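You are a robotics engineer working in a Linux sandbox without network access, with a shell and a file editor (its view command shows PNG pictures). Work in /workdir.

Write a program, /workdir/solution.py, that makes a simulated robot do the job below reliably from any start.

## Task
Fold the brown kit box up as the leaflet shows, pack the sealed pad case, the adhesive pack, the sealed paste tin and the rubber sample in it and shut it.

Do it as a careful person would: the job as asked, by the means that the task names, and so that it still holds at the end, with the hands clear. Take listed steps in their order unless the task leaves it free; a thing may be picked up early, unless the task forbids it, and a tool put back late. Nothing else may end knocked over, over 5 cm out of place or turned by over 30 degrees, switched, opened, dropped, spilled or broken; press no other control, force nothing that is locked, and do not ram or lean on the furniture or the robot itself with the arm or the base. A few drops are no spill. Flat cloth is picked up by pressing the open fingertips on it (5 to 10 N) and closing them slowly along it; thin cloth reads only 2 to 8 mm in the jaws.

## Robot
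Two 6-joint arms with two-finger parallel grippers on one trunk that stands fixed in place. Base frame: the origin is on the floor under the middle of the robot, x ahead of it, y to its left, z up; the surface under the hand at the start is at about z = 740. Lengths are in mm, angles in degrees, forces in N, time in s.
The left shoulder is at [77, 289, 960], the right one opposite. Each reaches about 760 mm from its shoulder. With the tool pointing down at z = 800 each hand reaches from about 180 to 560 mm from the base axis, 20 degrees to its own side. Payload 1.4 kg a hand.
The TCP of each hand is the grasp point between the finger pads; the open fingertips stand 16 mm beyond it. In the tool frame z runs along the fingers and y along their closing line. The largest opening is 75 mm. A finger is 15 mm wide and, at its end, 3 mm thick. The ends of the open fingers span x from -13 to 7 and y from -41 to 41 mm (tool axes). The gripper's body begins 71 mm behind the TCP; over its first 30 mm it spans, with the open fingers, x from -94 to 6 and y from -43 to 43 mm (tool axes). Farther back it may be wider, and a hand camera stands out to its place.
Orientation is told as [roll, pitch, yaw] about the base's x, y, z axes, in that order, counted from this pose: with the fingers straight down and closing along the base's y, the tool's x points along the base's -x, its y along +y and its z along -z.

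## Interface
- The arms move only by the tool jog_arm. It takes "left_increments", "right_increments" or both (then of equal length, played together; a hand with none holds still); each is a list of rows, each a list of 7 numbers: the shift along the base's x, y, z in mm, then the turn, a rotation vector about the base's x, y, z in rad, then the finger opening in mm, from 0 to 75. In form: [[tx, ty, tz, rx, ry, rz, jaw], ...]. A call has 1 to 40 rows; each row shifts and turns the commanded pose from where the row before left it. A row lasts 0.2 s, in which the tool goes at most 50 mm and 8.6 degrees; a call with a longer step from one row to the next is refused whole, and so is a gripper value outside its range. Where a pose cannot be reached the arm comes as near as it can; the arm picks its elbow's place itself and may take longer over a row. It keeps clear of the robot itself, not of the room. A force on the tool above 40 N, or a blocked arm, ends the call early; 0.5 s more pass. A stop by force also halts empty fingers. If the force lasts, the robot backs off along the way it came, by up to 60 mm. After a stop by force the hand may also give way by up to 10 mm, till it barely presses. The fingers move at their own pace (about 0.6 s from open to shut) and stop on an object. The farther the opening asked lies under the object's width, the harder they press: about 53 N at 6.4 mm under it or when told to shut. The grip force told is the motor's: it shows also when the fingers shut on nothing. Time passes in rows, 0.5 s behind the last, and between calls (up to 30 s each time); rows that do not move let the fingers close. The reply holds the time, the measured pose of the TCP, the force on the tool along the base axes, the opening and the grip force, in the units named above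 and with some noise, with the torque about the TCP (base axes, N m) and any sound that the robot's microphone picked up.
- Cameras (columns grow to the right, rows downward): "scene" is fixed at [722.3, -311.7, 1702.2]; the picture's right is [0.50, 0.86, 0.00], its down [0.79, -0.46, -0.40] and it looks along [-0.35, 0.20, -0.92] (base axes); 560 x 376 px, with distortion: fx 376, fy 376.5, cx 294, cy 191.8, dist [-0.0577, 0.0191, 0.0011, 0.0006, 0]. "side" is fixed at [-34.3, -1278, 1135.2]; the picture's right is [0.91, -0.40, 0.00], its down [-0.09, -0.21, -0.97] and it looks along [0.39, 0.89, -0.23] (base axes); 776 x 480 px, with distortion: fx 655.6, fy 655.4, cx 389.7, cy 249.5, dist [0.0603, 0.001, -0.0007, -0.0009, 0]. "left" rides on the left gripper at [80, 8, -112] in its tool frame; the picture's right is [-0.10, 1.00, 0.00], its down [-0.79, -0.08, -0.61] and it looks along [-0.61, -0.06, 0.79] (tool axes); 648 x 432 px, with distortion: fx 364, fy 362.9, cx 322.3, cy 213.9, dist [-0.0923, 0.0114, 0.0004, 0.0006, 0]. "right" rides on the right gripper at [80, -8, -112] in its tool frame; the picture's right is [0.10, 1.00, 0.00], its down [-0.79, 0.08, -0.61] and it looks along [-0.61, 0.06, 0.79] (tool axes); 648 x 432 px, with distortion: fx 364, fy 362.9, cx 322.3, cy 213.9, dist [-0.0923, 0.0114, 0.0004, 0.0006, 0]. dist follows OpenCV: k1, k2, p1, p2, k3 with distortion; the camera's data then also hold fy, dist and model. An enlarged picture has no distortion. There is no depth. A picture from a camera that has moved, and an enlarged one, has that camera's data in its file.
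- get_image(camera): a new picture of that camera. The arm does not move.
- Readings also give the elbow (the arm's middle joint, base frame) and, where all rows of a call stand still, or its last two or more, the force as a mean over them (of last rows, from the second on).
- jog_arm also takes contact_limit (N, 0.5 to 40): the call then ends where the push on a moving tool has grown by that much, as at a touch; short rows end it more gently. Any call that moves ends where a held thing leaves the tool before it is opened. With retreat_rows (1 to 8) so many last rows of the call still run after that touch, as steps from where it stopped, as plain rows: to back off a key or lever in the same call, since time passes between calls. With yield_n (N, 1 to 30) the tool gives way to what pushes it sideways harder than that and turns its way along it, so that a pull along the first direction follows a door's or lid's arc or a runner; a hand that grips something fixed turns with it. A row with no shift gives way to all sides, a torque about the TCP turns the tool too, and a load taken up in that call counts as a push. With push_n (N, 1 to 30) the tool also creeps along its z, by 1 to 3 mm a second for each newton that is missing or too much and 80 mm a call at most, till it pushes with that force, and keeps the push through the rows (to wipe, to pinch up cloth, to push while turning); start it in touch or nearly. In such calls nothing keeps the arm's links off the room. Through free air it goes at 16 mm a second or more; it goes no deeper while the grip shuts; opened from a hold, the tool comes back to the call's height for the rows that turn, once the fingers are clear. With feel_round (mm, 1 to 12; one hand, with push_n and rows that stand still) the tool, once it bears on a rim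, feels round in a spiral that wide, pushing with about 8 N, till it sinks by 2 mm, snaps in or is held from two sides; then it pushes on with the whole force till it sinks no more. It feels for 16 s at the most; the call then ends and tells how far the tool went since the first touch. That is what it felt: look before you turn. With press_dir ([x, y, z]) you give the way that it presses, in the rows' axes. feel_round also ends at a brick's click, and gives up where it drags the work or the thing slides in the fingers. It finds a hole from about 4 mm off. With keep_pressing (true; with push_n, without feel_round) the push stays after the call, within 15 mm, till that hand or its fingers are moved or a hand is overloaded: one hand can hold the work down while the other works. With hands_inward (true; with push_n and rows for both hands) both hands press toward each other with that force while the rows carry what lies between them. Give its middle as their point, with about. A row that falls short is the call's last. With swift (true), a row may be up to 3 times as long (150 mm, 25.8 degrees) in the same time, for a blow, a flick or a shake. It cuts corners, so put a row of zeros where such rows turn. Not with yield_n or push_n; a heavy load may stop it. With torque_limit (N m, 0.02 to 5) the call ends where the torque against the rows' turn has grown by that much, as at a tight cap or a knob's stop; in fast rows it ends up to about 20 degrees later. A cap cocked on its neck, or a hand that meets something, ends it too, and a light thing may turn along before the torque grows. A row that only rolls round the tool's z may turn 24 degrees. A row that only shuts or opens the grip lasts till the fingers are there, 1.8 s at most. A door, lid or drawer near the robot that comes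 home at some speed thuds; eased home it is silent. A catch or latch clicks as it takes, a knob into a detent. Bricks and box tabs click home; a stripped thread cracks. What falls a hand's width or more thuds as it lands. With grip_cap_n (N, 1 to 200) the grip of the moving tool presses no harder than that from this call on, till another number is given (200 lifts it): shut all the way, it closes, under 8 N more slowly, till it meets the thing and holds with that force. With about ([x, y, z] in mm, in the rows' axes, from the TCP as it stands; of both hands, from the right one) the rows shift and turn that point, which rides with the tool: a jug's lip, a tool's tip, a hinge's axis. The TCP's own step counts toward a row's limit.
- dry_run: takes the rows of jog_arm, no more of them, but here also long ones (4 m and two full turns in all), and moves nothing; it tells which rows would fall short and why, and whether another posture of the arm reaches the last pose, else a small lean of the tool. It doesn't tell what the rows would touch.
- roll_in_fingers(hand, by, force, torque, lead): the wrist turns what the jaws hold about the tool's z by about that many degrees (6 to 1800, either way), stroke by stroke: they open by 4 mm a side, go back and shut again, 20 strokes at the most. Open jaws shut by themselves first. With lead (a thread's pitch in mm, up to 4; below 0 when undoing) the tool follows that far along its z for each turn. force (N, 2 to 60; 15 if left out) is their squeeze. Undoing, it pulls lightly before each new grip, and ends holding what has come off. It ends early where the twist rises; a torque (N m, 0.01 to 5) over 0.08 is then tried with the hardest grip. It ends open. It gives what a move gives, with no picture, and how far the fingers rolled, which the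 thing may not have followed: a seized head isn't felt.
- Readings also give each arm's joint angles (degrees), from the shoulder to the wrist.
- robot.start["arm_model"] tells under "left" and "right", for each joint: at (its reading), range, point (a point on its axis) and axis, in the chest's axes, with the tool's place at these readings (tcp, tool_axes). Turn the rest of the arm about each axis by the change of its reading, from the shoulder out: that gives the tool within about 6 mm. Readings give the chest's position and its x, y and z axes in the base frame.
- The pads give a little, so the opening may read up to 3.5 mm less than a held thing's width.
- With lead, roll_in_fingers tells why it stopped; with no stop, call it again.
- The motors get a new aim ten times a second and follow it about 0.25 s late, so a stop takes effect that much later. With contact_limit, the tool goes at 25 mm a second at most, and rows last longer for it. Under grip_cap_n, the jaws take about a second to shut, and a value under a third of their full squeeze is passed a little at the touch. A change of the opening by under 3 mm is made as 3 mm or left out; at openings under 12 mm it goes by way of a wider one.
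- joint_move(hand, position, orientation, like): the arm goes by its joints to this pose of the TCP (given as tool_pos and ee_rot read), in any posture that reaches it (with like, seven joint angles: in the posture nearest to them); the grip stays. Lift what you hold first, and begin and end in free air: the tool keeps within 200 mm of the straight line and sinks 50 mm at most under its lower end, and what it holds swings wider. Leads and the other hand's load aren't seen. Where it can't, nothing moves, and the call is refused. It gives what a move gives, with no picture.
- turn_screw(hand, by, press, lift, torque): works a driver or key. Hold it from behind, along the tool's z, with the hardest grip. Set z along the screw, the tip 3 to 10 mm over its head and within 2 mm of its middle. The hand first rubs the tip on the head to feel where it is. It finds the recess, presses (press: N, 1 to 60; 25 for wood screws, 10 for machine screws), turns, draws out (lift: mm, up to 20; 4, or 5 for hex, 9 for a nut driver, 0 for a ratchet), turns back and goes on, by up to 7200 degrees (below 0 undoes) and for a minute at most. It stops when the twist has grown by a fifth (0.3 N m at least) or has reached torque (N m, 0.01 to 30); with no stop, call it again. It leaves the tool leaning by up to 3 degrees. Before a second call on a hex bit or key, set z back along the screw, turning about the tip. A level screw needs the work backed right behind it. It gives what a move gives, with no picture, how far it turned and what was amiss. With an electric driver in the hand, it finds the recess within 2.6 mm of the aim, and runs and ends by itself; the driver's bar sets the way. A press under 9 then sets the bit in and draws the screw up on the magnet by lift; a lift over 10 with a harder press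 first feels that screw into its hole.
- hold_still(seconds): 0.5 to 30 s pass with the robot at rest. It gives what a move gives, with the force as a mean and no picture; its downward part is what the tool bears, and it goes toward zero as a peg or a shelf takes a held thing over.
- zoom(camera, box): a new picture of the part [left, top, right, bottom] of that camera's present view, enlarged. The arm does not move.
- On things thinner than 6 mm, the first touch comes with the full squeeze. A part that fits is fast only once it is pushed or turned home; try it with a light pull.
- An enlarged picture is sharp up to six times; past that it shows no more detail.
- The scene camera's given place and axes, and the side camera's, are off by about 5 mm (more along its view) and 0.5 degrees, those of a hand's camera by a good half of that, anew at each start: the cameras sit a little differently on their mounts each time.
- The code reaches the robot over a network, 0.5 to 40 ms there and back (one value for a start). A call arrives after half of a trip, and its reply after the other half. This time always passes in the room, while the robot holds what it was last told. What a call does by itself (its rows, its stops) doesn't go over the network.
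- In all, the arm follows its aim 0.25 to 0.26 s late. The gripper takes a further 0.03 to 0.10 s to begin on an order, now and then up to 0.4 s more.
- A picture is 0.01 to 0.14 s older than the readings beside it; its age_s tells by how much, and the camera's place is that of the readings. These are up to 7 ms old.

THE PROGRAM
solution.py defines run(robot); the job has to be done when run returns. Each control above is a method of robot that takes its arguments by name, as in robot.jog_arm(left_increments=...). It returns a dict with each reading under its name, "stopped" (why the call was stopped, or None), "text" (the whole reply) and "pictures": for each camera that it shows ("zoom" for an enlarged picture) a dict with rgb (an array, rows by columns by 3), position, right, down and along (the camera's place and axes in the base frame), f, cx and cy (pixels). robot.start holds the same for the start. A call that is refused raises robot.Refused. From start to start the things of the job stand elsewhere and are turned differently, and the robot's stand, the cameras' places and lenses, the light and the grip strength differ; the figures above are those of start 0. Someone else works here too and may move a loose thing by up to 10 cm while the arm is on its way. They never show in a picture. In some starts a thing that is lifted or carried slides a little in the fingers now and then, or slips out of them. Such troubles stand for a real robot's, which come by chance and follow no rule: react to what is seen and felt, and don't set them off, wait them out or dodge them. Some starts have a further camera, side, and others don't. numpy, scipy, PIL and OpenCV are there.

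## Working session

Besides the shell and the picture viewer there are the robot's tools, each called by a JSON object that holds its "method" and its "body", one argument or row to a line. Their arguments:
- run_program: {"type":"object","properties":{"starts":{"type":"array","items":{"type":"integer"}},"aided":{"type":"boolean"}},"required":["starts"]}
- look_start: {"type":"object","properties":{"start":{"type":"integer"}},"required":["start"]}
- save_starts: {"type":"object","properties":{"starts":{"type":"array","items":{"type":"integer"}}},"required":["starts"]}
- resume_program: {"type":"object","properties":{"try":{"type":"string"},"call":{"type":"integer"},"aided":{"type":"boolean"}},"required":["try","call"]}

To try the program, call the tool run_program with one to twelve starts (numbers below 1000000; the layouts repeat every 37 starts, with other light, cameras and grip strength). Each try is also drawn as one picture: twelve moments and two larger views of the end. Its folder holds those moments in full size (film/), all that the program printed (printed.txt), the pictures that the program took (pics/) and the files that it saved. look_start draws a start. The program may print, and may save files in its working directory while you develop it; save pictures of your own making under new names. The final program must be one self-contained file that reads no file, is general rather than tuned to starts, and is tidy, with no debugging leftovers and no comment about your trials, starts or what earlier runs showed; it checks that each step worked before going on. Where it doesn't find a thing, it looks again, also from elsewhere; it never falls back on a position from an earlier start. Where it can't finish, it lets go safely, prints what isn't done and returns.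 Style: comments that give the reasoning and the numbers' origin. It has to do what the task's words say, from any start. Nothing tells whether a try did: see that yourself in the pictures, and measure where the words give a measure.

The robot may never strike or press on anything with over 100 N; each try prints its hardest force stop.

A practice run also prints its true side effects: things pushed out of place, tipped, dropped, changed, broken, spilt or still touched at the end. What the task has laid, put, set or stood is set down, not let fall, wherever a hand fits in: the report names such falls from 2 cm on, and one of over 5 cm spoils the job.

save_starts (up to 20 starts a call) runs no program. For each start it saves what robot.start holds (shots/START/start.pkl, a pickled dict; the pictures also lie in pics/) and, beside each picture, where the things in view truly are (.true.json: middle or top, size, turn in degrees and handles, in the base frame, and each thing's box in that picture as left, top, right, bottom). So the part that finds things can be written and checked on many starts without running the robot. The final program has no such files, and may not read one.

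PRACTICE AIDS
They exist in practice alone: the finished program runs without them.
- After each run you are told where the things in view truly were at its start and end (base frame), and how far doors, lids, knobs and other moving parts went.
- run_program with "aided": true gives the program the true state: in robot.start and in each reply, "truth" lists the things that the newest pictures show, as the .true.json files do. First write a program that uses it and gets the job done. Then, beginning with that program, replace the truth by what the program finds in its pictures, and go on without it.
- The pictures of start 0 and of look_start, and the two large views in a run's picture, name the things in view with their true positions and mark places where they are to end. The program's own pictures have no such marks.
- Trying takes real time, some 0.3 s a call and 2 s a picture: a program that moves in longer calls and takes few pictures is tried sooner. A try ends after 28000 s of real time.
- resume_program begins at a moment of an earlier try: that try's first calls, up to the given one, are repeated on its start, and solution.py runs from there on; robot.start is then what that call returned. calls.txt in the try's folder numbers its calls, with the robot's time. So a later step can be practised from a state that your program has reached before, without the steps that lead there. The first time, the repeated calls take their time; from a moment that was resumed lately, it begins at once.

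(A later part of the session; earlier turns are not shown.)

```bash
cd /workdir; cat src/1_kin.py src/2_box.py src/3_plan.py
```

```text
"""Folds the kit box, packs the four things in it and shuts it.

Lengths are in mm, angles in degrees, forces in N, moments in N mm.
"""
from collections import namedtuple
from copy import deepcopy
from itertools import product

import cv2
import numpy as np
from scipy.optimize import least_squares
from scipy.spatial.transform import Rotation

HANDS = ('left', 'right')
SIDE = {'left': 1, 'right': -1}
OTHER = {'left': 'right', 'right': 'left'}
TABLE = 740.
EX, EY, UP = np.eye(3)


class Trouble(Exception):
    """A step that cannot be done or did not work."""


# ---------------------------------------------------------------- geometry

def sin(a):
    return np.sin(np.radians(a))


def cos(a):
    return np.cos(np.radians(a))


def atan(y, x):
    return np.degrees(np.arctan2(y, x))


def wrap(a):
    return (a + 180) % 360 - 180


def dot(a, b):
    return np.einsum('...i,...i->...', a, b)


def norm(v):
    return np.sqrt(dot(v, v))


def cross(a, b):
    return a[..., [1, 2, 0]] * b[..., [2, 0, 1]] - a[..., [2, 0, 1]] * b[..., [1, 2, 0]]


def turn(vector):
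    """Rotation matrix of a rotation vector given in degrees."""
    return Rotation.from_rotvec(vector, degrees=True).as_matrix()


def turn_of(R):
    return Rotation.from_matrix(R).as_rotvec(degrees=True)


DOWN = np.diag([-1., 1., -1.])    # tool axes at roll = pitch = yaw = 0


def tool(yaw, tilt=0., toward=0.):
    """Tool axes with the fingers leaning by `tilt` so that they point toward that azimuth."""
    return turn(tilt * np.array([sin(toward), -cos(toward), 0])) @ turn(yaw * UP) @ DOWN


# ---------------------------------------------------------------- the arms
# Link sizes follow from robot.start["arm_model"]. All poses below are those of the point
# between the fingertips, 16 mm beyond the TCP.

TIP = np.array([0, 0, 16.])
WRIST = np.array([-44, 0, -182.4])
UPPER, FORE, LINK, CRANK = 264., 252.2, 74., 13.77
Q_LOW = np.array([-148, -88, CRANK + 4, -88, -88, -118])
Q_HIGH = np.array([148, 118, 175, 88, 88, 118])


def shoulder(hand):
    return np.array([60, 300. * SIDE[hand], 960])


def ik(hand, p, R):
    """Joint angles for poses, and how much reach is left."""
    w = p + R @ WRIST - shoulder(hand)
    az = atan(w[..., 1], w[..., 0])
    e = np.stack([cos(az), sin(az), 0 * az], -1)
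    z = R[..., 2]
    pitch = atan(dot(z, e), z[..., 2]) % 360
    r, h = dot(w, e) - 20 - LINK * sin(pitch), w[..., 2] - LINK * cos(pitch)
    bend = np.degrees(np.arccos(np.clip((r * r + h * h - UPPER ** 2 - FORE ** 2) / (2 * UPPER * FORE), -1, 1)))
    j2 = atan(r, h) - atan(FORE * sin(bend), UPPER + FORE * cos(bend))
    j5 = np.degrees(np.arcsin(np.clip(dot(z, cross(UP, e)), -1, 1)))
    x0 = e * cos(pitch)[..., None] - UP * sin(pitch)[..., None]
    j6 = atan(dot(R[..., 0], cross(z, x0)), dot(R[..., 0], x0))
    q = np.stack([-SIDE[hand] * az, j2, bend + CRANK, pitch - j2 - bend - CRANK, j5, j6], -1)
    return q, UPPER + FORE - np.hypot(r, h)


def fk(hand, q):
    """Pose for joint angles, with a point on each joint's axis and that axis."""
    j1, j2, j3, j4, j5, j6 = np.moveaxis(np.asarray(q)[..., None], -2, 0)
    e = cos(j1) * EX - SIDE[hand] * sin(j1) * EY
    n = cross(UP, e)

    def along(a):
        return e * sin(a) + UP * cos(a)

    base = shoulder(hand) + 0 * e
    elbow = base + 20 * e + UPPER * along(j2)
    fourth = elbow + FORE * along(j2 + j3 - CRANK)
    wrist = fourth + LINK * along(j2 + j3 + j4)
    z = along(j2 + j3 + j4) * cos(j5) + n * sin(j5)
    x0 = along(j2 + j3 + j4 + 90)
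    x = x0 * cos(j6) + cross(z, x0) * sin(j6)
    R = np.stack([x, cross(z, x), z], -1)
    points = np.stack([base, base + 20 * e, elbow, fourth, wrist, wrist], -2)
    axes = np.stack([0 * e - SIDE[hand] * UP, n, n, n, -x0, z], -2)
    return wrist - R @ WRIST, R, points, axes


# The joints are springs with dry friction and some play (N m/rad and degrees, from comparing
# commands, readings and pictures).
STIFF = np.array([80, 80, 80, 10, 10, 10.])
DRAG_UP = np.array([.28, 1.3, .6, .7, .72, .58])
DRAG_DOWN = np.array([.3, 1.2, 1.2, .72, .72, .72])
LASH = np.array([.17, .09, .04, .07, .1, .12])
SAG = np.array([0, .04, .07, .1, .1, 0])        # degrees per N m of gravity
DROOP = np.array([0, 0, 0, .1, .1, .4])         # play that gravity takes up
MASS = np.array([0, 1.2, 1., .45, .4, .65])

# What differs from start to start, with its spread: the joints' zeros (6), the camera's place and
# turn on its mount (3 + 3), the arm's place and turn on the trunk (3 + 3).
CAL_SPREAD = np.r_[.6, .6, .6, 3.5, 3.5, 3.5, 3, 3, 3, .3, .3, .3, 14, 8, 8, .7, 1, .3]


def sag(hand, q):
    """How far gravity bends the links past the motors' readings."""
    p, R, P, A = fk(hand, q)
    centres = np.concatenate([P[..., :1, :], (P[..., 1:4, :] + P[..., 2:5, :]) / 2,
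                              (P[..., 4, :] + 20 * R[..., 2])[..., None, :], (p + R @ [-40, 0, -96])[..., None, :]], -2)
    outboard = np.triu(np.ones((6, 6))) * MASS
    lever = outboard @ centres - outboard.sum(1)[:, None] * P
    torque = 9.81e-3 * (lever[..., 0] * A[..., 1] - lever[..., 1] * A[..., 0])
    return SAG * torque + DROOP * np.tanh(torque / .05)


def play(lag):
    return -LASH * np.clip(lag / [.25, 1, .6, .6, .6, .5], -1, 1)


def true_pose(hand, q, cal):
    p, R = fk(hand, q + cal[:6])[:2]
    foot, B = shoulder(hand) - 40 * UP, turn(cal[15:])
    return foot + (p - foot) @ B.T + cal[12:15], B @ R


def link_angles(hand, p, R, cal):
    foot, B = shoulder(hand) - 40 * UP, turn(cal[15:])
    q, slack = ik(hand, foot + (p - cal[12:15] - foot) @ B, B.T @ R)
    return q - cal[:6], slack


def give(hand, q, wrench):
    """How far past q the joints must be aimed for the tip to exert this force and moment."""
    p, _, P, A = fk(hand, q)
    moment = cross(p[..., None, :] - P, wrench[..., None, :3]) + wrench[..., None, 3:]
    return np.degrees(dot(A, moment) / 1000 / STIFF)


# ---------------------------------------------------------------- the box
# Box frame: origin on the table under the floor's middle, u across the blank (away from the robot),
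# v along it toward the front wall. The outline was measured in pictures of the flat blank.

Panel = namedtuple('Panel', 'parent pivot axis outline')
CARD = 3.


def make_panels():
    def both(half):
        return half + [(-u, v) for u, v in half[::-1]]

    panels = {
        'floor': (None, (0, 0), (1, 0), both([(91.5, -86.5), (91.5, 86.5)])),
        'front': ('floor', (0, 86.5), (1, 0), both([(92.7, 86.5), (92.7, 139.5)])),
        'top': ('front', (0, 139.5), (1, 0), both([(88.9, 139.5), (88.5, 146.3)])),
        'inner': ('top', (0, 146.3), (1, 0),
                  both([(88.5, 146.3), (85.7, 196.7), (67.5, 196.7), (65.7, 199.5), (35, 199.5), (33.2, 196.7)])),
        'back': ('floor', (0, -86.5), (-1, 0), both([(91.7, -139.8), (91.7, -86.5)])),
        'lid': ('back', (0, -139.8), (-1, 0), both([(88, -302.8), (88, -139.8)])),
        'flap': ('lid', (0, -302.8), (-1, 0), both([(70.6, -347.8), (82.2, -302.8)])),
    }
    wall = [(91.5, -83.5), (144.3, -83.5), (144.3, 83.5), (91.5, 83.5)]
    ear = [(94.8, 83.3), (142.5, 83.3), (142.5, 122.7), (132.4, 142.7), (94.8, 142.7)]
    wing = [(88, -296.3), (131.8, -279), (131.8, -195.5), (123.5, -178), (114.3, -163.5), (105, -154),
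            (96, -147.5), (88, -146.5)]
    for name, s in (('near', -1), ('far', 1)):
        def mirrored(outline, t=1):
            return [(s * u, t * v) for u, v in outline][::s * t]

        panels[name] = ('floor', (s * 91.5, 0), (0, -s), mirrored(wall))
        panels[name + ' front ear'] = (name, (s * 118.6, 83.3), (1, 0), mirrored(ear))
        panels[name + ' back ear'] = (name, (s * 118.6, -83.3), (-1, 0), mirrored(ear, -1))
        panels[name + ' wing'] = ('lid', (s * 87, -237), (0, -s), mirrored(wing))
    return {name: Panel(parent, np.array([*pivot, CARD / 2]), np.array([*axis, 0.]), np.array(outline, float))
            for name, (parent, pivot, axis, outline) in panels.items()}


PANELS = make_panels()
HINGES = list(PANELS)[1:]
SLOTS = [np.array([(s * 32, 77.4), (s * 32, 82), (s * 68.7, 82), (s * 68.7, 77.4)][::s]) for s in (1, -1)]


def half_planes(outline):
    hull = cv2.convexHull(outline.astype(np.float32))[:, 0].astype(float)
    edge = np.roll(hull, -1, 0) - hull
    normal = np.c_[edge[:, 1], -edge[:, 0]] / norm(edge)[:, None]
    return normal, dot(normal, hull)


BOUNDS = {name: half_planes(panel.outline) for name, panel in PANELS.items()}


class Box:
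    """Where the box is (x, y, yaw) and how far each crease is folded."""

    def __init__(self, pose, angles=None):
        self.pose = np.array(pose, float)
        self.angles = dict.fromkeys(HINGES, 0.) | (angles or {})
        self.origin = np.array([*self.pose[:2], TABLE])
        self.axes = turn(self.pose[2] * UP)

    def point(self, *uvz):
        return self.origin + self.axes @ uvz

    def local(self, points):
        return (points - self.origin) @ self.axes

    def folded(self, angles):
        return Box(self.pose, self.angles | angles)

    def frames(self):
        """For each panel the turn and shift that take its points from the flat blank to the base frame."""
        frames = {'floor': (self.axes, self.origin)}
        for name in HINGES:
            parent, pivot, axis, _ = PANELS[name]
            Rp, tp = frames[parent]
            R = Rp @ turn(np.asarray(self.angles[name], float)[..., None] * axis)
            frames[name] = R, tp + Rp @ pivot - R @ pivot
        return frames

    def crease(self, name):
        """Middle of a crease, and its axis."""
        parent, pivot, axis, _ = PANELS[name]
        R, t = self.frames()[parent]
        return t + R @ pivot, R @ axis

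    def distances(self, points):
        """For each panel, how far the points (poses x points x 3) are from it, at least."""
        out = {}
        for name, (R, t) in self.frames().items():
            flat = (points - t[..., None, :]) @ R
            normal, offset = BOUNDS[name]
            beside = (flat[..., :2] @ normal.T - offset).max(-1)
            above = np.abs(flat[..., 2] - CARD / 2) - CARD / 2
            out[name] = np.hypot(np.maximum(beside, 0), np.maximum(above, 0))
        return out


# ---------------------------------------------------------------- room for the arms

# A key pose of a hand: tip, tool axes, finger opening, and the force and moment that it exerts.
# `folds` names the creases that this move changes, with their angles at this key.
Key = namedtuple('Key', 'p R jaw wrench folds', defaults=(np.zeros(6), {}))


def wrench_at(force, lever=np.zeros(3)):
    return np.r_[force, cross(lever, force)]


def finger_balls():
    """A finger is a flat wedge: straight on the camera's side, sloping at 45 degrees on the other."""
    balls = []
    for depth in (1.3, 6, 11, 16, 22, 28, 35, 43, 52, 64):
        r = np.interp(depth, [0, 28, 52, 64], [2.5, 7.5, 18, 24]) / 2
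        back = np.interp(depth, [0, 28, 52, 64], [-7, -33, -57, -88]) + 1.4 * r
        balls += [(x, r, -depth, r) for x in np.linspace(back, 6 - r, int((6 - r - back) / max(1.6 * r, 7)) + 2)]
    return np.array(balls)


FINGER = finger_balls()
FINGERS = 2 * len(FINGER)
PALM = np.array([(x, y, -91, 14) for x in (-6, -31, -56, -81) for y in (-31, 0, 31)]
                + [(-44, 0, z, 30) for z in (-121, -151, -182, -196)]
                + [(82, 0, -131, 22), (50, 0, -134, 10), (20, 0, -134, 10)])
RADII = np.r_[FINGER[:, 3], FINGER[:, 3], PALM[:, 3], 34, 34, 34, 36, 36, np.full(8, 36)]


def arm_balls(hand, q, jaw):
    """Centres of the balls that fill the fingers, the hand and the forearm; and the joints' points."""
    p, R, P, A = fk(hand, q)
    finger = FINGER[:, :3] + jaw[:, None, None] / 2 * EY
    own = np.concatenate([finger, finger * [1, -1, 1], np.broadcast_to(PALM[:, :3], (len(q), len(PALM), 3))], 1)
    links = [P[:, 4] - 30 * A[:, 4], P[:, 4] - 58 * A[:, 4], (P[:, 4] + P[:, 3]) / 2 - 45 * A[:, 4],
             P[:, 3] - 12 * A[:, 3], P[:, 3] + 12 * A[:, 3]]
    links += [P[:, 3] + (P[:, 2] - P[:, 3]) * t for t in np.linspace(.12, 1, 8)]
    return np.concatenate([p[:, None] + own @ np.swapaxes(R, 1, 2), np.stack(links, 1)], 1), P


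# The robot's own guard is coarser than that: it keeps the two wrists' joints 150 mm apart, and the
# arms 42 mm ahead of the platform under the trunk (both found with dry_run).
GUARD_RADII = np.r_[72, 72, np.full(6, 53), 50]


def guard_balls(balls, P):
    fore = [P[:, 3] + (P[:, 2] - P[:, 3]) * t for t in np.linspace(.2, 1, 6)]
    return np.stack([P[:, 4], P[:, 3], *fore, balls[:, FINGERS + 16]], 1)


def platform_gap(balls):
    out = np.stack([balls[..., 0] - 192, np.abs(balls[..., 1]) - 424, np.abs(balls[..., 2] - 825) - 45], -1)
    return norm(np.maximum(out, 0)) + np.minimum(out.max(-1), 0) - RADII


def between(keys, step, step_turn, step_force=np.inf):
    """The keys with poses put in between, as one Key of arrays. The first key is left out."""
    p, R, jaw, wrench = (np.array([key[i] for key in keys], float) for i in range(4))
    spin = turn_of(R[1:] @ np.swapaxes(R[:-1], 1, 2))
    counts = np.ceil(np.max([norm(np.diff(p, axis=0)) / step, norm(spin) / step_turn,
                             norm(np.diff(wrench[:, :3], axis=0)) / step_force], 0) + 1e-6).astype(int)
    i = np.repeat(np.arange(len(counts)), counts)
    t = np.concatenate([np.arange(1, n + 1) / n for n in counts])

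    def blend(values):
        return (values[i].T * (1 - t) + values[i + 1].T * t).T

    names = {name for key in keys for name in key.folds}
    folds = {name: blend(np.array([key.folds.get(name, np.nan) for key in keys])) for name in names}
    return Key(blend(p), turn(spin[i] * t[:, None]) @ R[i], blend(jaw), blend(wrench), folds)


# The x of the bench's front edge and of the leaflet's foot, and the y beyond which the tube rack stands.
Bench = namedtuple('Bench', 'edge back right')


class Room:
    """What is known of the bench, and how well a move fits in it."""

    def __init__(self, arms):
        self.arms = arms
        self.box = self.bench = None
        self.things = {}
        self.why = {}

    def parked(self, hand):
        return self.arms[hand].shape(PARK[hand])

    def clutter_gap(self, balls):
        """The leaflet leans back from its foot; it is 330 mm tall and ends 580 mm to the left of the
        rack, which is 135 mm tall."""
        x, y, z = np.moveaxis(balls - TABLE * UP, -1, 0)
        leaflet = np.max([(self.bench.back - x) * cos(12) + z * sin(12), z - 330, y - self.bench.right - 580], 0)
        rack = np.maximum(y - self.bench.right, z - 135)
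        gap = np.minimum(leaflet, rack)
        for thing in self.things.values():
            gap = np.minimum(gap, thing.distance(balls))
        return gap - RADII

    def margin(self, hand, keys, touch=(), need=-np.inf, other=None, box=None):
        """The least room (mm; a joint's degree counts as 2) along the keys. The fingers may touch the
        panels named. The check stops as soon as the room is under `need`."""
        arm, path = self.arms[hand], between([keys[0], *keys], 15, 12)
        q, slack = link_angles(hand, path.p, path.R, arm.cal)
        aim = q + give(hand, q + arm.cal[:6], path.wrench)
        return self.margin_of_joints(hand, q, aim, path, touch, need, other, box, slack)

    def margin_of_joints(self, hand, q, aim, path, touch=(), need=-np.inf, other=None, box=None, slack=np.inf):
        arm, box = self.arms[hand], box or self.box
        both = np.concatenate([q, aim])
        why = self.why = {'reach': np.min(slack) - 4, 'joints': 2 * np.minimum(both - Q_LOW, Q_HIGH - both).min() - 5}
        if min(why.values()) < need:
            return min(why.values())
        aimed, P = arm_balls(hand, aim, path.jaw)
        why['platform'] = platform_gap(aimed).min()
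        why['strain'] = 112 - norm(fk(hand, aim)[0] - fk(hand, q)[0]).max()    # more counts as a blocked arm
        balls = arm.placed(arm_balls(hand, q + arm.cal[:6], path.jaw)[0])
        height = balls[..., 2] - RADII - TABLE
        why['table'] = height[:, FINGERS:].min() - 6
        why['clutter'] = self.clutter_gap(balls).min()
        if min(why.values()) < need:
            return min(why.values())
        other_balls, other_guard = other or self.arms[OTHER[hand]].shape()
        why['guard'] = (norm(guard_balls(aimed, P)[:, :, None] - other_guard) - GUARD_RADII[:, None] - GUARD_RADII).min()
        near = norm(other_balls - balls.mean((0, 1))) < norm(balls - balls.mean((0, 1))).max() + 100
        if near.any():
            why['arm'] = (norm(balls[:, ::2, None] - other_balls[near]) - RADII[::2, None] - RADII[near]).min() - 10
        folds = {name: np.where(np.isnan(a), box.angles[name], a) for name, a in path.folds.items()}
        for name, distance in box.folded(folds).distances(balls).items():
            gap = distance - RADII
            why[name] = gap[:, FINGERS:].min() - 4 if name in touch else min(gap[:, FINGERS:].min() - 4, 2 * gap.min() - 4)
        return min(why.values())

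    def places(self):
        """Poses to which the box could be slid: well on the bench, clear of leaflet and rack, and as far
        to the left as the things there allow, or part of that way."""
        frames = Box([0, 0, 0], self.box.angles).frames()
        rims = np.concatenate([MARK_PLACE[MARK_PANEL == i] @ R.T + t for i, (R, t) in enumerate(frames.values())])
        things = np.concatenate([thing.rim() for thing in self.things.values()] + [np.full((1, 3), 1e4)])
        for yaw in (0, -12, 10):
            rim = rims @ turn(yaw * UP).T
            apart = (things[:, None] - rim[rim[:, 1] > 0]).reshape(-1, 3)
            nearest = self.bench.edge + 50 + max(0, -220 * sin(yaw))
            for x in np.arange(self.bench.back - 10 - rim[:, 0].max(), max(nearest, 320), -20):
                left = min(apart[np.abs(apart[:, 0] - x) < 10, 1].min(initial=np.inf) - 5, self.bench.right + 500)
                right = self.bench.right - 10 - rim[:, 1].min()
                yield from (np.array([x, y, yaw]) for y in np.arange(left, right, -50))


def best(options, margin_of, floor=-np.inf, enough=8.):
    """Of (cost, choice) the choice with most room less its cost, and that score, if it is over `floor`.
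    Room beyond `enough` is no gain; the model is a little stout, so 4 mm less than none will do."""
    chosen, score = None, floor
    for cost, choice in sorted(options, key=lambda option: option[0]):
        if enough - cost <= score:
            break
        margin = margin_of(choice, max(min(score + cost, (score + cost) / 4), -4))
        if margin > -4 and min(margin, 4 * margin, enough) - cost > score:
            chosen, score = choice, min(margin, 4 * margin, enough) - cost
    return chosen, score
```

```bash
cd /workdir; cat src/5_ctl.py src/6_job.py src/9_front.py; cat dev/dbg2.py dev/y7.py dev/y8.py b2.sh
```

```text
# ---------------------------------------------------------------- driving the arms

class Arm:
    """Aims the joints beyond their goal by just what friction and the wanted force take away."""

    def __init__(self, hand, reply):
        self.hand = hand
        self.cal = np.zeros(18)
        self.jaw = 75.
        self.read(reply)
        self.restart()

    def read(self, reply):
        self.R = Rotation.from_euler('xyz', reply[self.hand + '_ee_rot'], degrees=True).as_matrix() @ DOWN
        self.p = np.array(reply[self.hand + '_tool_pos']) + self.R @ TIP
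        self.q = ik(self.hand, self.p, self.R)[0]
        self.gap = reply[self.hand + '_finger_gap']
        self.grip = reply[self.hand + '_grip_force']

    def restart(self):
        """After a stop the robot's command is where the hand stands."""
        self.sent = self.p, self.R
        self.aim, self.goal, self.drag, self.wrench = self.q, self.q, np.zeros(6), np.zeros(6)

    def links(self):
        return self.q + sag(self.hand, self.q) + play(self.aim - self.q)

    def pose(self):
        return true_pose(self.hand, self.links(), self.cal)

    def key(self):
        return Key(*true_pose(self.hand, self.goal + sag(self.hand, self.goal), self.cal), self.jaw, self.wrench)

    def placed(self, points):
        foot = shoulder(self.hand) - 40 * UP
        return foot + (points - foot) @ turn(self.cal[15:]).T + self.cal[12:15]

    def shape(self, key=None):
        """The arm's balls and the guard's, as it stands or at a key."""
        q, aim, jaw = self.goal, self.aim, self.jaw
        if key is not None:
            q, jaw = link_angles(self.hand, key.p, key.R, self.cal)[0], key.jaw
            aim = q + give(self.hand, q + self.cal[:6], key.wrench)
        jaw = np.array([jaw])
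        return (self.placed(arm_balls(self.hand, (q + self.cal[:6])[None], jaw)[0][0]),
                guard_balls(*arm_balls(self.hand, aim[None], jaw))[0])

    def rows_to(self, aim, jaw):
        p, R = fk(self.hand, aim)[:2]
        shift = (p - R @ TIP) - (self.sent[0] - self.sent[1] @ TIP)
        spin = turn_of(R @ self.sent[1].T)
        count = int(max(norm(shift) / 49, norm(spin) / 8.5)) + 1
        self.sent, self.aim, self.jaw = (p, R), aim, float(jaw)
        return [[*(shift / count).tolist(), *np.radians(spin / count).tolist(), self.jaw]] * count

    def rows(self, links, jaws, wrenches):
        rows = []
        for q, extra, jaw in zip(links - sag(self.hand, links), give(self.hand, links + self.cal[:6], wrenches), jaws):
            self.drag = np.clip(self.drag + 8 * (q - self.goal), -DRAG_DOWN - LASH, DRAG_UP + LASH)
            self.goal = q
            rows += self.rows_to(q + self.drag + extra, jaw)
        self.wrench = wrenches[-1]
        return rows

    def force(self):
        """The force that the tip exerts, from the joints' lag; friction makes it unsure by some 3 N."""
        weight = 1 / np.array([.45, 1.8, 1.3, .14, .14, .14]) * STIFF
        per_newton = give(self.hand, np.tile(self.q, (3, 1)), np.eye(6)[:3])
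        return np.linalg.lstsq((per_newton * weight).T, (self.aim - self.q) * weight, rcond=None)[0]


PARK = {hand: Key(np.array([270, 350. * SIDE[hand], 930]), tool(0), 75) for hand in HANDS}


class Stopped(Trouble):
    """The robot ended a move early."""


class Rig:
    def __init__(self, robot):
        self.robot = robot
        self.reply = robot.start
        self.arms = {hand: Arm(hand, robot.start) for hand in HANDS}
        self.room = Room(self.arms)
        self.belief = Belief()
        self.clicks = 0

    def take(self, reply):
        self.reply = reply
        for arm in self.arms.values():
            arm.read(reply)
        for name, value in reply.items():
            if name != 'text' and isinstance(value, str) and 'click' in value:
                self.clicks += 1

    def send(self, hand, rows, rest=0, **settings):
        arm = self.arms[hand]
        rows = rows + [[0.] * 6 + [arm.jaw]] * rest
        for i in range(0, len(rows), 40):
            self.take(self.robot.jog_arm(**{hand + '_increments': rows[i:i + 40]}, **settings))
            short = [f'{name}: {value}' for name, value in self.reply.items() if 'reach' in name]
            if self.reply['stopped'] or short:
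                arm.jaw = rows[i:i + 40][-1][6]
                arm.restart()
                raise Stopped(f"{hand} hand: {self.reply['stopped'] or short[0]}")

    def move(self, hand, keys, step=12., rest=0, **settings):
        """Straight through the keys, `step` mm a row."""
        arm = self.arms[hand]
        path = between([arm.key(), *keys], step, min(6., step / 2), 4)
        links = link_angles(hand, path.p, path.R, arm.cal)[0]
        self.send(hand, arm.rows(links, path.jaw, path.wrench), rest, **settings)

    def wait(self, seconds):
        self.take(self.robot.hold_still(seconds=seconds))

    def settle(self, hand, tolerance=.8):
        """Nudges the joints that friction has left short of their goal."""
        arm = self.arms[hand]
        for _ in range(4):
            if norm(arm.pose()[0] - arm.key().p) < tolerance:
                return
            lag = arm.aim - arm.q
            error = arm.goal - arm.q - play(lag)
            drag = np.where(error > 0, DRAG_UP, -DRAG_DOWN)
            # A joint that already pulls the right way needs only the rest added; any other has to
            # cross its friction first.
            aim = np.where(lag * np.sign(error) > .6 * np.abs(drag), arm.aim + error, arm.goal + .85 * drag)
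            aim = np.where(np.abs(error) > .06, aim, arm.aim)
            arm.drag = aim - arm.goal
            self.send(hand, arm.rows_to(aim, arm.jaw), 1)

    def route(self, hand, key):
        """A way through free air: up as far as needed, across by the joints, and down."""
        arm, best = self.arms[hand], (-np.inf, None)
        ends = [arm.key(), key]
        first, last = arm.goal + sag(hand, arm.goal), link_angles(hand, key.p, key.R, arm.cal)[0]
        at_ends = np.array([first, last])
        at_ends = self.room.margin_of_joints(hand, at_ends, at_ends, Key(None, None, np.array([arm.jaw, key.jaw])))
        ways = product((0, 50, 120, 220), (0, 50, 120, 220), (0, 70), (0, 70))
        for *lifts, inward, ahead in sorted(ways, key=sum):
            vias = []
            for end, lift in zip(ends, lifts):
                toward = (shoulder(hand) - end.p) * [1, 1, 0]
                p = end.p + lift * UP + (inward * toward / norm(toward) + ahead * EX) * min(lift / 120, 1)
                vias.append(link_angles(hand, p, end.R, arm.cal)[0].clip(Q_LOW + 6, Q_HIGH - 6) if lift else None)
            corners = [q for q in (first, *vias, last) if q is not None]
            links = []
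            for a, b in zip(corners, corners[1:]):
                (p0, p1), (R0, R1) = fk(hand, np.array([a, b]))[:2]
                count = int(max(norm(p1 - p0) / 35, norm(turn_of(R1 @ R0.T)) / 7, np.abs(b - a).max() / 7)) + 1
                links += list(np.linspace(a, b, count + 1)[1:])
            links = np.array(links)
            jaws = np.interp(np.linspace(0, 1, len(links) + 1)[1:], [.3, .7], [arm.jaw, key.jaw])
            fine = np.concatenate([(links + np.r_[[first], links[:-1]]) / 2, links])
            margin = self.room.margin_of_joints(hand, fine, fine, Key(None, None, np.r_[jaws, jaws]), need=best[0])
            # The hand cuts corners at this speed, so 20 mm is wanted, but no more than the ends have.
            if margin > best[0] + .5:
                best = margin, (links, jaws)
            if margin > min(20, at_ends - 1):
                break
        return best[0] - min(at_ends, 0), best[1]

    def travel(self, hand, key, rest=0):
        margin, (links, jaws) = self.route(hand, key)
        if margin < -3:
            raise Trouble(f'no free way for the {hand} hand')
        self.send(hand, self.arms[hand].rows(links, jaws, np.zeros((len(links), 6))), rest, grip_cap_n=200)

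    def park(self, hand):
        if norm(self.arms[hand].key().p - PARK[hand].p) > 30:
            self.travel(hand, PARK[hand])

    def escape(self, hand, jaw=75):
        """After a move that went wrong: opens and draws back, from wherever the hand stands."""
        for _ in range(3):
            p, R = self.arms[hand].key()[:2]
            try:
                self.move(hand, [Key(p, R, jaw)], rest=2, grip_cap_n=200)
                self.move(hand, [Key(p + (TABLE + 95 - p[2]).clip(10) * (UP - R[:, 2]) / (1 - R[2, 2]), R, jaw)])
                return
            except Stopped:
                continue

    def picture(self, camera, data=None):
        """A new picture, with both arms blanked out of it."""
        picture = Picture(camera, data or self.robot.get_image(camera=camera)['pictures'][camera])
        if camera in HANDS:    # the camera's place tells where the arm has come to rest
            arm, (place, axes) = self.arms[camera], MOUNT[camera]
            arm.R = picture.axes @ axes.T
            arm.p = picture.position - arm.R @ place
            arm.q = ik(camera, arm.p, arm.R)[0]
            picture.links = arm.links()
        eye, axes = self.belief.camera(picture)
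        for hand, arm in self.arms.items():
            balls = arm.placed(arm_balls(hand, (arm.links() + arm.cal[:6])[None], np.array([arm.gap]))[0][0])
            picture.hide(balls, RADII + (4 if hand == camera else 8), eye, axes)
        return picture

    def believe(self):
        self.room.box = self.belief.box()
        for hand, arm in self.arms.items():
            arm.cal = self.belief.x[Belief.PART[hand]]

    def look(self, camera, picture=None):
        """Brings the belief up to date with a new picture. Returns the fit, or None if the box is not seen."""
        picture = picture or self.picture(camera)
        belief, second = deepcopy(self.belief), deepcopy(self.belief)
        fit = belief.update(picture)
        astray = (fit.sought >= 8) & (fit.found < .55 * fit.sought)
        if astray.any() or fit.share < .7:    # an earlier fit may have been wrong, or a crease has crept
            second.moved(12)
            second.loosen('angles', 12. * CARRIES[astray].any(0) * (second.x[Belief.PART['angles']] > 3))
            again = second.update(picture, 12)
            if again.share >= GOOD_FIT and again.score > fit.score + 3:
                belief, fit = second, again
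        if fit.share < GOOD_FIT:    # someone may have moved the box
            pictures = [self.picture('scene'), picture]
            belief.search(pictures, 140, 42)
            fit = [belief.update(one) for one in pictures][-1]
        if fit.share < GOOD_FIT:
            return None
        self.belief = belief
        self.believe()
        return fit


# ---------------------------------------------------------------- finding the blank

def view_key(room, hand, point, spin=0, tilt=0, side=0):
    """A pose over `point`, turned against the arm's plane as asked. If there is no room for that, the
    hand comes toward its shoulder and looks out from there."""
    toward = (shoulder(hand) - point) * [1, 1, 0]
    azimuth = atan(-toward[1], -toward[0])
    for share in np.arange(0, 1, .05):
        key = Key(point + toward * share / 2, tool(0, 40 * share, azimuth) @ DOWN @ tool(azimuth + spin, tilt, azimuth + side), 75)
        if room.margin(hand, [key]) > 10:
            return key
    return None


def inspect(rig, hand, *names, sure=2.):
    """Looks from where most is learnt, until these creases are known to `sure` degrees."""
    room, belief, arm = rig.room, rig.belief, rig.arms[hand]
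    rig.believe()
    for _ in range(4):
        middle = np.mean([room.box.crease(name)[0] for name in names] or [room.box.origin], 0) * [1, 1, 0] + TABLE * UP
        views = []
        for dx, dy, z, spin, tilt, side in belief.random.uniform([-120, -120, 75, -100, 0, 0], [80, 120, 190, 100, 40, 360], (90, 6)):
            p = middle + [dx, dy, z]
            key = Key(p, tool(atan(*(p - shoulder(hand))[1::-1]) + spin, tilt, side), 75)
            q, slack = link_angles(hand, key.p, key.R, arm.cal)
            if slack > 15 and (q > Q_LOW + 8).all() and (q < Q_HIGH - 8).all():
                views.append((belief.doubt_after(hand, key) + np.abs(q - arm.goal).max() / 120, key))
        for _, key in sorted(views, key=lambda view: view[0]):
            if room.margin(hand, [key], need=15) > 15 and rig.route(hand, key)[0] > 0:
                rig.travel(hand, key, 1)
                if rig.look(hand) and all(rig.belief.doubt(name) < sure for name in names):
                    return
                break
        belief = rig.belief
    raise Trouble(f'cannot make out the box ({", ".join(names)})')


def spot(rig, picture, names=KINDS):
    """Notes where the things in this picture lie, and returns their names."""
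    found = {name: find_thing(picture, *rig.belief.camera(picture), name) for name in names}
    found = {name: thing for name, thing in found.items() if thing is not None}
    rig.room.things.update(found)
    return set(found)


def survey(rig):
    """Finds the blank, and calibrates each arm on it: six views that turn every wrist joint both ways."""
    room, belief = rig.room, rig.belief
    pictures = [rig.picture(camera, rig.robot.start['pictures'][camera]) for camera in ('scene', 'right')]
    belief.search(pictures, 230, 56)
    for picture in pictures:
        belief.update(picture)
    rig.believe()
    room.bench = find_bench([(picture, *belief.camera(picture)) for picture in pictures], room.box)
    for hand in ('right', 'left'):
        rig.park(OTHER[hand])
        seen = 0
        for spin, tilt, side, v, z in ((0, 0, 0, 0, 150), (70, 20, 60, 20, 130), (30, 30, 0, -20, 120),
                                       (-30, 25, -70, 0, 130), (-75, 15, -40, 20, 110), (0, 20, 80, 30, 100)):
            key = view_key(room, hand, room.box.point(-50, v + 20 * SIDE[hand], z), spin, tilt, side)
            if key is not None:
                rig.travel(hand, key, 2)
                pictures.append(rig.picture(hand))
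                seen += rig.look(hand, pictures[-1]) is not None
        if seen < 4:
            raise Trouble(f'the {hand} camera did not find the blank')
    rig.travel('left', view_key(room, 'left', room.box.origin + [-60, 270, 200]), 1)
    close = spot(rig, rig.picture('left'))
    rig.park('left')
    pictures.append(rig.picture('scene'))
    rig.look('scene', pictures[-1])
    spot(rig, pictures[-1], set(KINDS) - close)
    room.bench = room.bench._replace(**dict(zip(('edge', 'back'), find_bench(
        [(picture, *rig.belief.camera(picture)) for picture in pictures], room.box))))


# ---------------------------------------------------------------- the front wall, with two hands

def hold_keys(box, *grip):
    """Shut on a side wall, keeping it upright and pressing it on the bench."""
    keys = wall_keys(box, *grip)
    origin, axis = box.crease(grip[0])
    keys[-1] = keys[-1]._replace(R=turn(-2 * axis) @ keys[-1].R)
    return keys + [keys[-1]._replace(wrench=wrench_at(-12 * UP, box.crease(grip[0])[0] - keys[-1].p), folds={grip[0]: 90})]


def plan_hold(room, box, floor, work, touch):
    """The best way for the right hand to hold the box while the left one goes through `work`."""
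    def margin_of(grip, need):
        keys = hold_keys(box, *grip)
        margin = room.margin('right', keys, [grip[0]], need, room.parked('left'), box)
        if margin < need:
            return margin
        return min(margin, room.margin('left', work, touch, need, room.arms['right'].shape(keys[-1]), box))

    return best([(abs(grip[1]) / 25 + abs(grip[3]) / 10, grip)
                 for grip in product(('near', 'far'), (0, 30, -30), (1, -1), (0, 20, -20, 35, -35))], margin_of, floor)


def hold(rig, grip):
    if not arrive(rig, 'right', hold_keys(rig.room.box, *grip)[0]):
        return False
    keys = hold_keys(rig.room.box, *grip)
    rig.move('right', keys[1:2])
    rig.move('right', keys[2:4], 4, rest=3)
    rig.move('right', keys[4:])
    rig.belief.folded(grip[0], 89, 2)
    rig.belief.moved(3)
    return 1 < rig.arms['right'].gap < 5


def let_go(rig, grip):
    keys = hold_keys(rig.room.box, *grip)
    rig.move('right', [rig.arms['right'].key()._replace(wrench=np.zeros(6))])
    rig.move('right', keys[1:2], 6, rest=1)
    rig.move('right', keys[:1])


def front_keys(box, along, flip, lean, tilt):
    """The inner fingertip goes under the lifted edge of the inner wall and carries it round. The front wall
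    has the longer lever and rises first. Then the other finger comes behind it, and the two roll the inner
    wall over the ears and squeeze it home."""
    u, v = box.axes[:, 0], box.axes[:, 1]
    start = box.angles['top'] + box.angles['inner']

    def key(front, top, inner, radius, roll, gap, force, outward=0., inward=0., off=0.):
        folds = {'front': front, 'top': top, 'inner': inner}
        R, t = box.folded(folds).frames()['inner']
        tip = t + R @ [along, PANELS['inner'].pivot[1] + radius, -off]
        turned = turn(-roll * u) @ turn(lean * v)
        y, z = turned @ v, -turned @ UP
        gap = (88 - box.local(tip)[1]) / cos(roll) if gap is None else gap
        return Key(tip + gap / 2 * y, np.stack([flip * cross(y, z), flip * y, z], 1), gap,
                   wrench_at(R @ [0, outward, force], -gap / 2 * y) + wrench_at(-inward * v, gap / 2 * y), folds)

    def level(out, height, push=0.):
        return key(0, start, 0, 0, tilt, 0, 0)._replace(p=box.point(along, 139.5 + out, height), wrench=wrench_at(push * (UP - v)))

    edge, low = 57.2 * cos(start), np.clip(57.2 * sin(start) - 9, 4, 9)
    keys = [level(edge + 45, 65), level(edge + 14, low + 2), level(edge - 4, low), level(14, 9, 2)]
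    #                               front top inner radius roll gap force outward inward off
    keys += [key(*row) for row in ((12, 30, 4, 10, tilt, 0, 3.2, .5, .5, 2), (30, 28, 2, 10, tilt, 0, 4.5, .5, 0, 2),
                                   (55, 28, 2, 10, tilt, 0, 4, .3, 0, 2), (85, 28, 2, 10, tilt, 15, 3.5, 0, 0, 1),
                                   (87, 55, 6, 10, 30, 30, 11, -2.5), (87, 80, 10, 10, 25, 34, 17, -2), (87, 94, 13, 10, 22, 34, 21),
                                   (89, 75, 6, 12, 25, 34, 6), (89, 70, 6, 30, 25, None, 4, 2, 2), (89, 85, 22, 30, 12, None, 9),
                                   (89, 85, 55, 30, 0, None, 7, 3, 7), (89, 85, 80, 30, 0, None, 7, 4, 9), (89, 88, 92, 30, 0, None, 7, 4, 9))]
    shut = keys[-1]._replace(jaw=6, wrench=wrench_at(-1 * v - 10 * UP))
    free = Key(shut.p, shut.R, 40, folds=shut.folds)
    return keys + [shut, free, free._replace(p=free.p + 60 * UP)]


def plan_front(room, box, floor, name):
    touch = 'front', 'top', 'inner', 'near front ear', 'far front ear'

    def margin_of(grip, need):
        return room.margin('left', front_keys(box, *grip), touch, need, room.parked('right'), box)

    grip, score = best([(abs(grip[0]) / 20 + abs(grip[2]) / 8 + (42 - grip[3]) / 6, grip)
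                        for grip in product((0, -30), (1, -1), (0, -15, -30), (42, 30))], margin_of, floor)
    if grip is None:
        return None, floor
    pin, other = plan_hold(room, box, floor, front_keys(box, *grip), touch)
    return pin and (grip, pin), min(score, other)

import pickle,base64,time,zlib
np.set_printoptions(precision=1,suppress=True,linewidth=200)
TN={'right side':'near','left side':'far','right front ear':'near front ear','right back ear':'near back ear','left front ear':'far front ear','left back ear':'far back ear',
 'front wall':'front','wall top':'top','inner wall':'inner','back wall':'back','lid':'lid','lid flap':'flap','right lid wing':'near wing','left lid wing':'far wing'}
DBG=dict(trace=None,looks=False)
class Counted:
    def __init__(s,r,n0): s._r=r; s.n=n0; s.start=r.start; s.Refused=r.Refused; s.T={}; s.note(r.start)
    def note(s,rep):
        s.now={t['name']:t for t in rep.get('truth',[])}; s.T.update(s.now); s.t=rep.get('time_s',getattr(s,'t',0))
        for k,v in rep.items():
            if 'sound' in k or 'hear' in k or 'micro' in k: print('   SOUND',k,v,s.t)
    def __getattr__(s,k):
        f=getattr(s._r,k)
        def g(**kw):
            s.n+=1; rep=f(**kw); s.note(rep); return rep
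        return g
def hinges(b,now=False): return {TN[n[14:]]:t['now'] for n,t in (b.robot.now if now else b.robot.T).items() if 'now' in t and n[14:] in TN}
def short(n): return ''.join(w[0] for w in n.split()) if ' ' in n else n
def ang(b,*names):
    d=hinges(b); return ' '.join('%s=%.0f'%(short(n),d[n]) for n in (names or [n for n in HINGES if abs(d.get(n,0))>1.5]) if n in d)
def errs(b):
    d=hinges(b,True); a=b.room.box.angles.get
    return ' '.join('%s:%.0f/%.0f~%.0f'%(short(n),a(n),d[n],b.belief.doubt(n)) for n in d if abs(a(n)-d[n])>3.5 and abs(a(n)-d[n])>1.5*b.belief.doubt(n))
def ck(b,name):
    pickle.dump(dict(n=b.robot.n,a={h:b.arms[h].__dict__ for h in HANDS},T=b.robot.T,x=b.belief.x,P=b.belief.P,bench=tuple(b.room.bench),extra=getattr(b,'extra',{}),things={k:t.__dict__ for k,t in b.room.things.items()}),open('ck_%s.pkl'%name,'wb')); print('CK',name,b.robot.n)
def restore(b,st):
    b.arms={}; b.clicks=0; b.extra=st['extra']
    for h in HANDS: b.arms[h]=Arm.__new__(Arm); b.arms[h].__dict__.update(st['a'][h])
    b.room=Room(b.arms); b.belief=Belief(); b.belief.x,b.belief.P=st['x'],st['P']; b.room.bench=Bench(*st['bench']); b.believe()
    for k,d in st.get('things',{}).items(): b.room.things[k]=Thing.__new__(Thing); b.room.things[k].__dict__.update(d)
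def rig(robot):
    st=pickle.loads(zlib.decompress(base64.b64decode(CK))) if CK else None
    r=Counted(robot,st['n'] if st else 0)
    if st is None:
        b=Rig(r); survey(b); ck(b,'cal'); return b
    b=Rig.__new__(Rig); b.robot=r; b.reply=robot.start; r.T={**st['T'],**r.T}; restore(b,st)
    return b
_send,_update,_look=Rig.send,Belief.update,Rig.look
def _s(b,h,*a,**k):
    try: _send(b,h,*a,**k)
    finally:
        t=DBG['trace'] and DBG['trace'](b)
        if t: print('  ',t)
LOG=[]
def _u(bel,pic,*a,**k):
    x,P=bel.x.copy(),bel.P.copy(); f=_update(bel,pic,*a,**k); LOG.append((pic.camera,pic.links,np.packbits(pic.free>0),x,P.astype(np.float32),bel.x.copy(),DBG.get('n'))); return f
_picture=Rig.picture
def _p(b,*a,**k): p=_picture(b,*a,**k); DBG['n']=(p.position,hinges(b,True)); return p
def _l(b,cam,*a,**k):
    f=_look(b,cam,*a,**k); e=errs(b)
    if DBG['looks'] or f is None or e: print('   look',b.robot.n,cam,'%.2f'%f.share if f else 'FAILED',e)
    if len(LOG)%10==0: dump()
    return f
def dump(): open('looks.pkl','wb').write(zlib.compress(pickle.dumps(LOG)))
Rig.send,Belief.update,Rig.look,Rig.picture=_s,_u,_l,_p
CAMS={}
def zoom_at(b,cam,P,half):
    if cam not in CAMS: CAMS[cam]=b.robot.get_image(camera=cam)['pictures'][cam]
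    pic=CAMS[cam]; C=(P-pic['position'])@np.stack([pic['right'],pic['down'],pic['along']],1); u,v=pic['f']*C[:2]/C[2]+[pic['cx'],pic['cy']]; w=half*pic['f']/C[2]; a=pic['rgb'].shape[0]/pic['rgb'].shape[1]
    return b.robot.zoom(camera=cam,box=[float(u-w),float(v-w*a),float(u+w),float(v+w*a)])['pictures']['zoom']
def state(b,h,name):
    A=b.arms[h]; p,R=A.pose(); o,ax=b.room.box.crease(name); out,up=cross(UP,ax),UP; e=R[:,1]*np.sign(R[:,1]@out); i=p-e*A.gap/2-o
    return 'r%.0f i%.0f,%.0f gap%.1f g%.0f F%.0f a%.0f'%(atan(e@up,e@out),-i@out,i@up+1.5,A.gap,A.grip,-A.force()[2],hinges(b).get(name,np.nan))
def tipzoom(b,h,out,half=22,both=False):
    A=b.arms[h]; R=A.pose()[1]; s=0 if both else np.sign(R[:,1]@out); place,axes=MOUNT[h]; pic=b.robot.start.get('pictures',{}).get(h) or dict(f=364,cx=322,cy=214)
    C=(np.array([0,s*A.gap/2,-4.])-place)@axes; u,v=pic['f']*C[:2]/C[2]+[pic['cx'],pic['cy']]; w=half*pic['f']/C[2]
    b.robot.zoom(camera=h,box=[float(u-w),float(v-w*2/3),float(u+w),float(v+w*2/3)])

MODE=[0]
def tpose(b):
    t=b.robot.T.get('brown kit box'); return np.r_[t['centre'][:2],wrap(t['yaw']+180)] if t and 'yaw' in t else np.zeros(3)
def logged(f,label,what):
    def g(b,*a):
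        p0=tpose(b); S=[]; mv=b.move
        def move(h,*x,**k):
            try: mv(h,*x,**k)
            finally: A=b.arms[h]; S.append('%.0f/%.0f/%s'%(A.gap,A.grip,what(b,a,p0)))
        b.move=move
        try: return f(b,*a)
        finally: del b.move; print(label(*a),'|',*S,'=>',what(b,a,p0),'d',*np.round(tpose(b)-p0).astype(int),'t%.0f'%b.robot.t)
    return g
def hs(b,*n): d=hinges(b); return ','.join('%.0f'%d.get(k,np.nan) for k in n)
pinch=logged(pinch,lambda k,n,g:'%s %s %s'%(k.__name__,short(n),g),lambda b,a,p:hs(b,*(('front','top','inner') if a[1]=='top' else a[1:2])))
shift=logged(shift,lambda g,grip:'shift %s %s'%(g.round(),grip),lambda b,a,p:hs(b,a[1][0]))
fold_ear=logged(fold_ear,lambda n,g:'ear %s %s'%(short(n),g),lambda b,a,p:hs(b,a[0],PANELS[a[0]].parent)+',y%.0f'%(tpose(b)-p)[2])
def truthify(b,*names):
    d=hinges(b)
    for n in names or d: b.belief.folded(n,d[n],1.5)
    b.belief.moved(4); b.believe()
def mv(b,h,ks,*a,**k):
    for _ in range(3):
        try: return b.move(h,ks,*a,**k)
        except Stopped as e:
            print(str(e)[:90])
            if 'held thing' not in str(e): return
def run(robot):
    b=rig(robot)
    grip,pin=(-30, 1, -15, 42), ('far', 0, 1, 0); keys=front_keys(b.room.box,*grip); A=b.arms['left']; p0=tpose(b)
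    for i,k in enumerate(keys[1:]):
        mv(b,'left',[k],6,rest=25 if i==9 else 1 if i<8 else 3)
        p,R=A.pose(); i>3 and print(i+1,hs(b,'front','top','inner','near','far','near front ear','far front ear'),'A',b.room.box.local(p-R[:,1]*grip[1]*A.gap/2).round(),'err',(b.room.box.axes.T@(p-k.p)).round(),'g%.0f/%.0f'%(A.gap,A.grip),(tpose(b)-p0),*[x for x in b.reply['text'].split('\n') if 'lick' in x or 'ound' in x])
    let_go(b,pin); b.park('left'); b.picture('scene'); print(ang(b)); ck(b,'front')
def mv(b,h,ks,*a,**k):
    for _ in range(3):
        try: return b.move(h,ks,*a,**k)
        except Stopped as e:
            print(str(e)[:90])
            if 'held thing' not in str(e): return
def seat(box,along,flip,lean,roll,share,depth=15,jaw=0):
    u,v=box.axes[:,0],box.axes[:,1]; turned=turn(roll*u)@turn(lean*v); y,z=turned@v,-turned@UP
    h=(depth+9.8*sin(roll))/cos(roll); g=9.8*cos(roll)+h*sin(roll)
    p=box.point(along,88,54.5)-depth*turn(roll*u)@UP-g/2*y
    return Key(p,np.stack([flip*cross(y,z),flip*y,z],1),jaw,np.r_[-(3+7*share)*UP,share*1100*u])
def run(robot):
    b=rig(robot); A=b.arms['left']; p0=tpose(b); b.park('right')
    def show(i,k):
        p,R=A.pose(); y=b.room.box.axes.T@R[:,1]; print(i,hs(b,'front','top','inner','near','far'),b.room.box.local(p).round(),'err',(b.room.box.axes.T@(p-k.p)).round(),'roll %.0f'%atan(y[2],y[1]),'g%.1f/%.0f'%(A.gap,A.grip),(tpose(b)-p0),b.robot.T['brown kit box']['centre'][2],*[x for x in b.reply['text'].split('\n') if 'lick' in x or 'ound' in x])
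    box=Box(b.room.box.pose+[0,60,0]); g=(-30,1,-15)
    k=seat(b.room.box,*g,0,0); mv(b,'left',[k],6,rest=3); show('a',k); b.room.box=box
    k=seat(box,*g,0,0); mv(b,'left',[k],6,rest=3); show('b',k)
    for roll,share in ((3,.6),(7,.9),(12,1),(17,1),(22,1),(8,.8),(0,0)):
        k=seat(box,*g,roll,share); mv(b,'left',[k],6,rest=3); show(roll,k)
    k=k._replace(jaw=35,wrench=np.zeros(6)); mv(b,'left',[k],rest=3); show('open',k); mv(b,'left',[k._replace(p=k.p+60*UP)]); b.picture('scene'); print(ang(b)); ck(b,'front')
# b2.sh exp [run ckname]
cd /workdir; cat src/[0-9]*.py dev/dbg2.py dev/$1.py > solution.py
if [ -n "$2" ]; then python3 -c "
import zlib,base64,glob;print('CK=%r'%base64.b64encode(zlib.compress(open(sorted(glob.glob('runs/$2*'))[0]+'/ck_$3.pkl','rb').read())).decode())" >> solution.py; else echo "CK=None" >> solution.py; fi
python3 -c "import ast;ast.parse(open('solution.py').read())"
```

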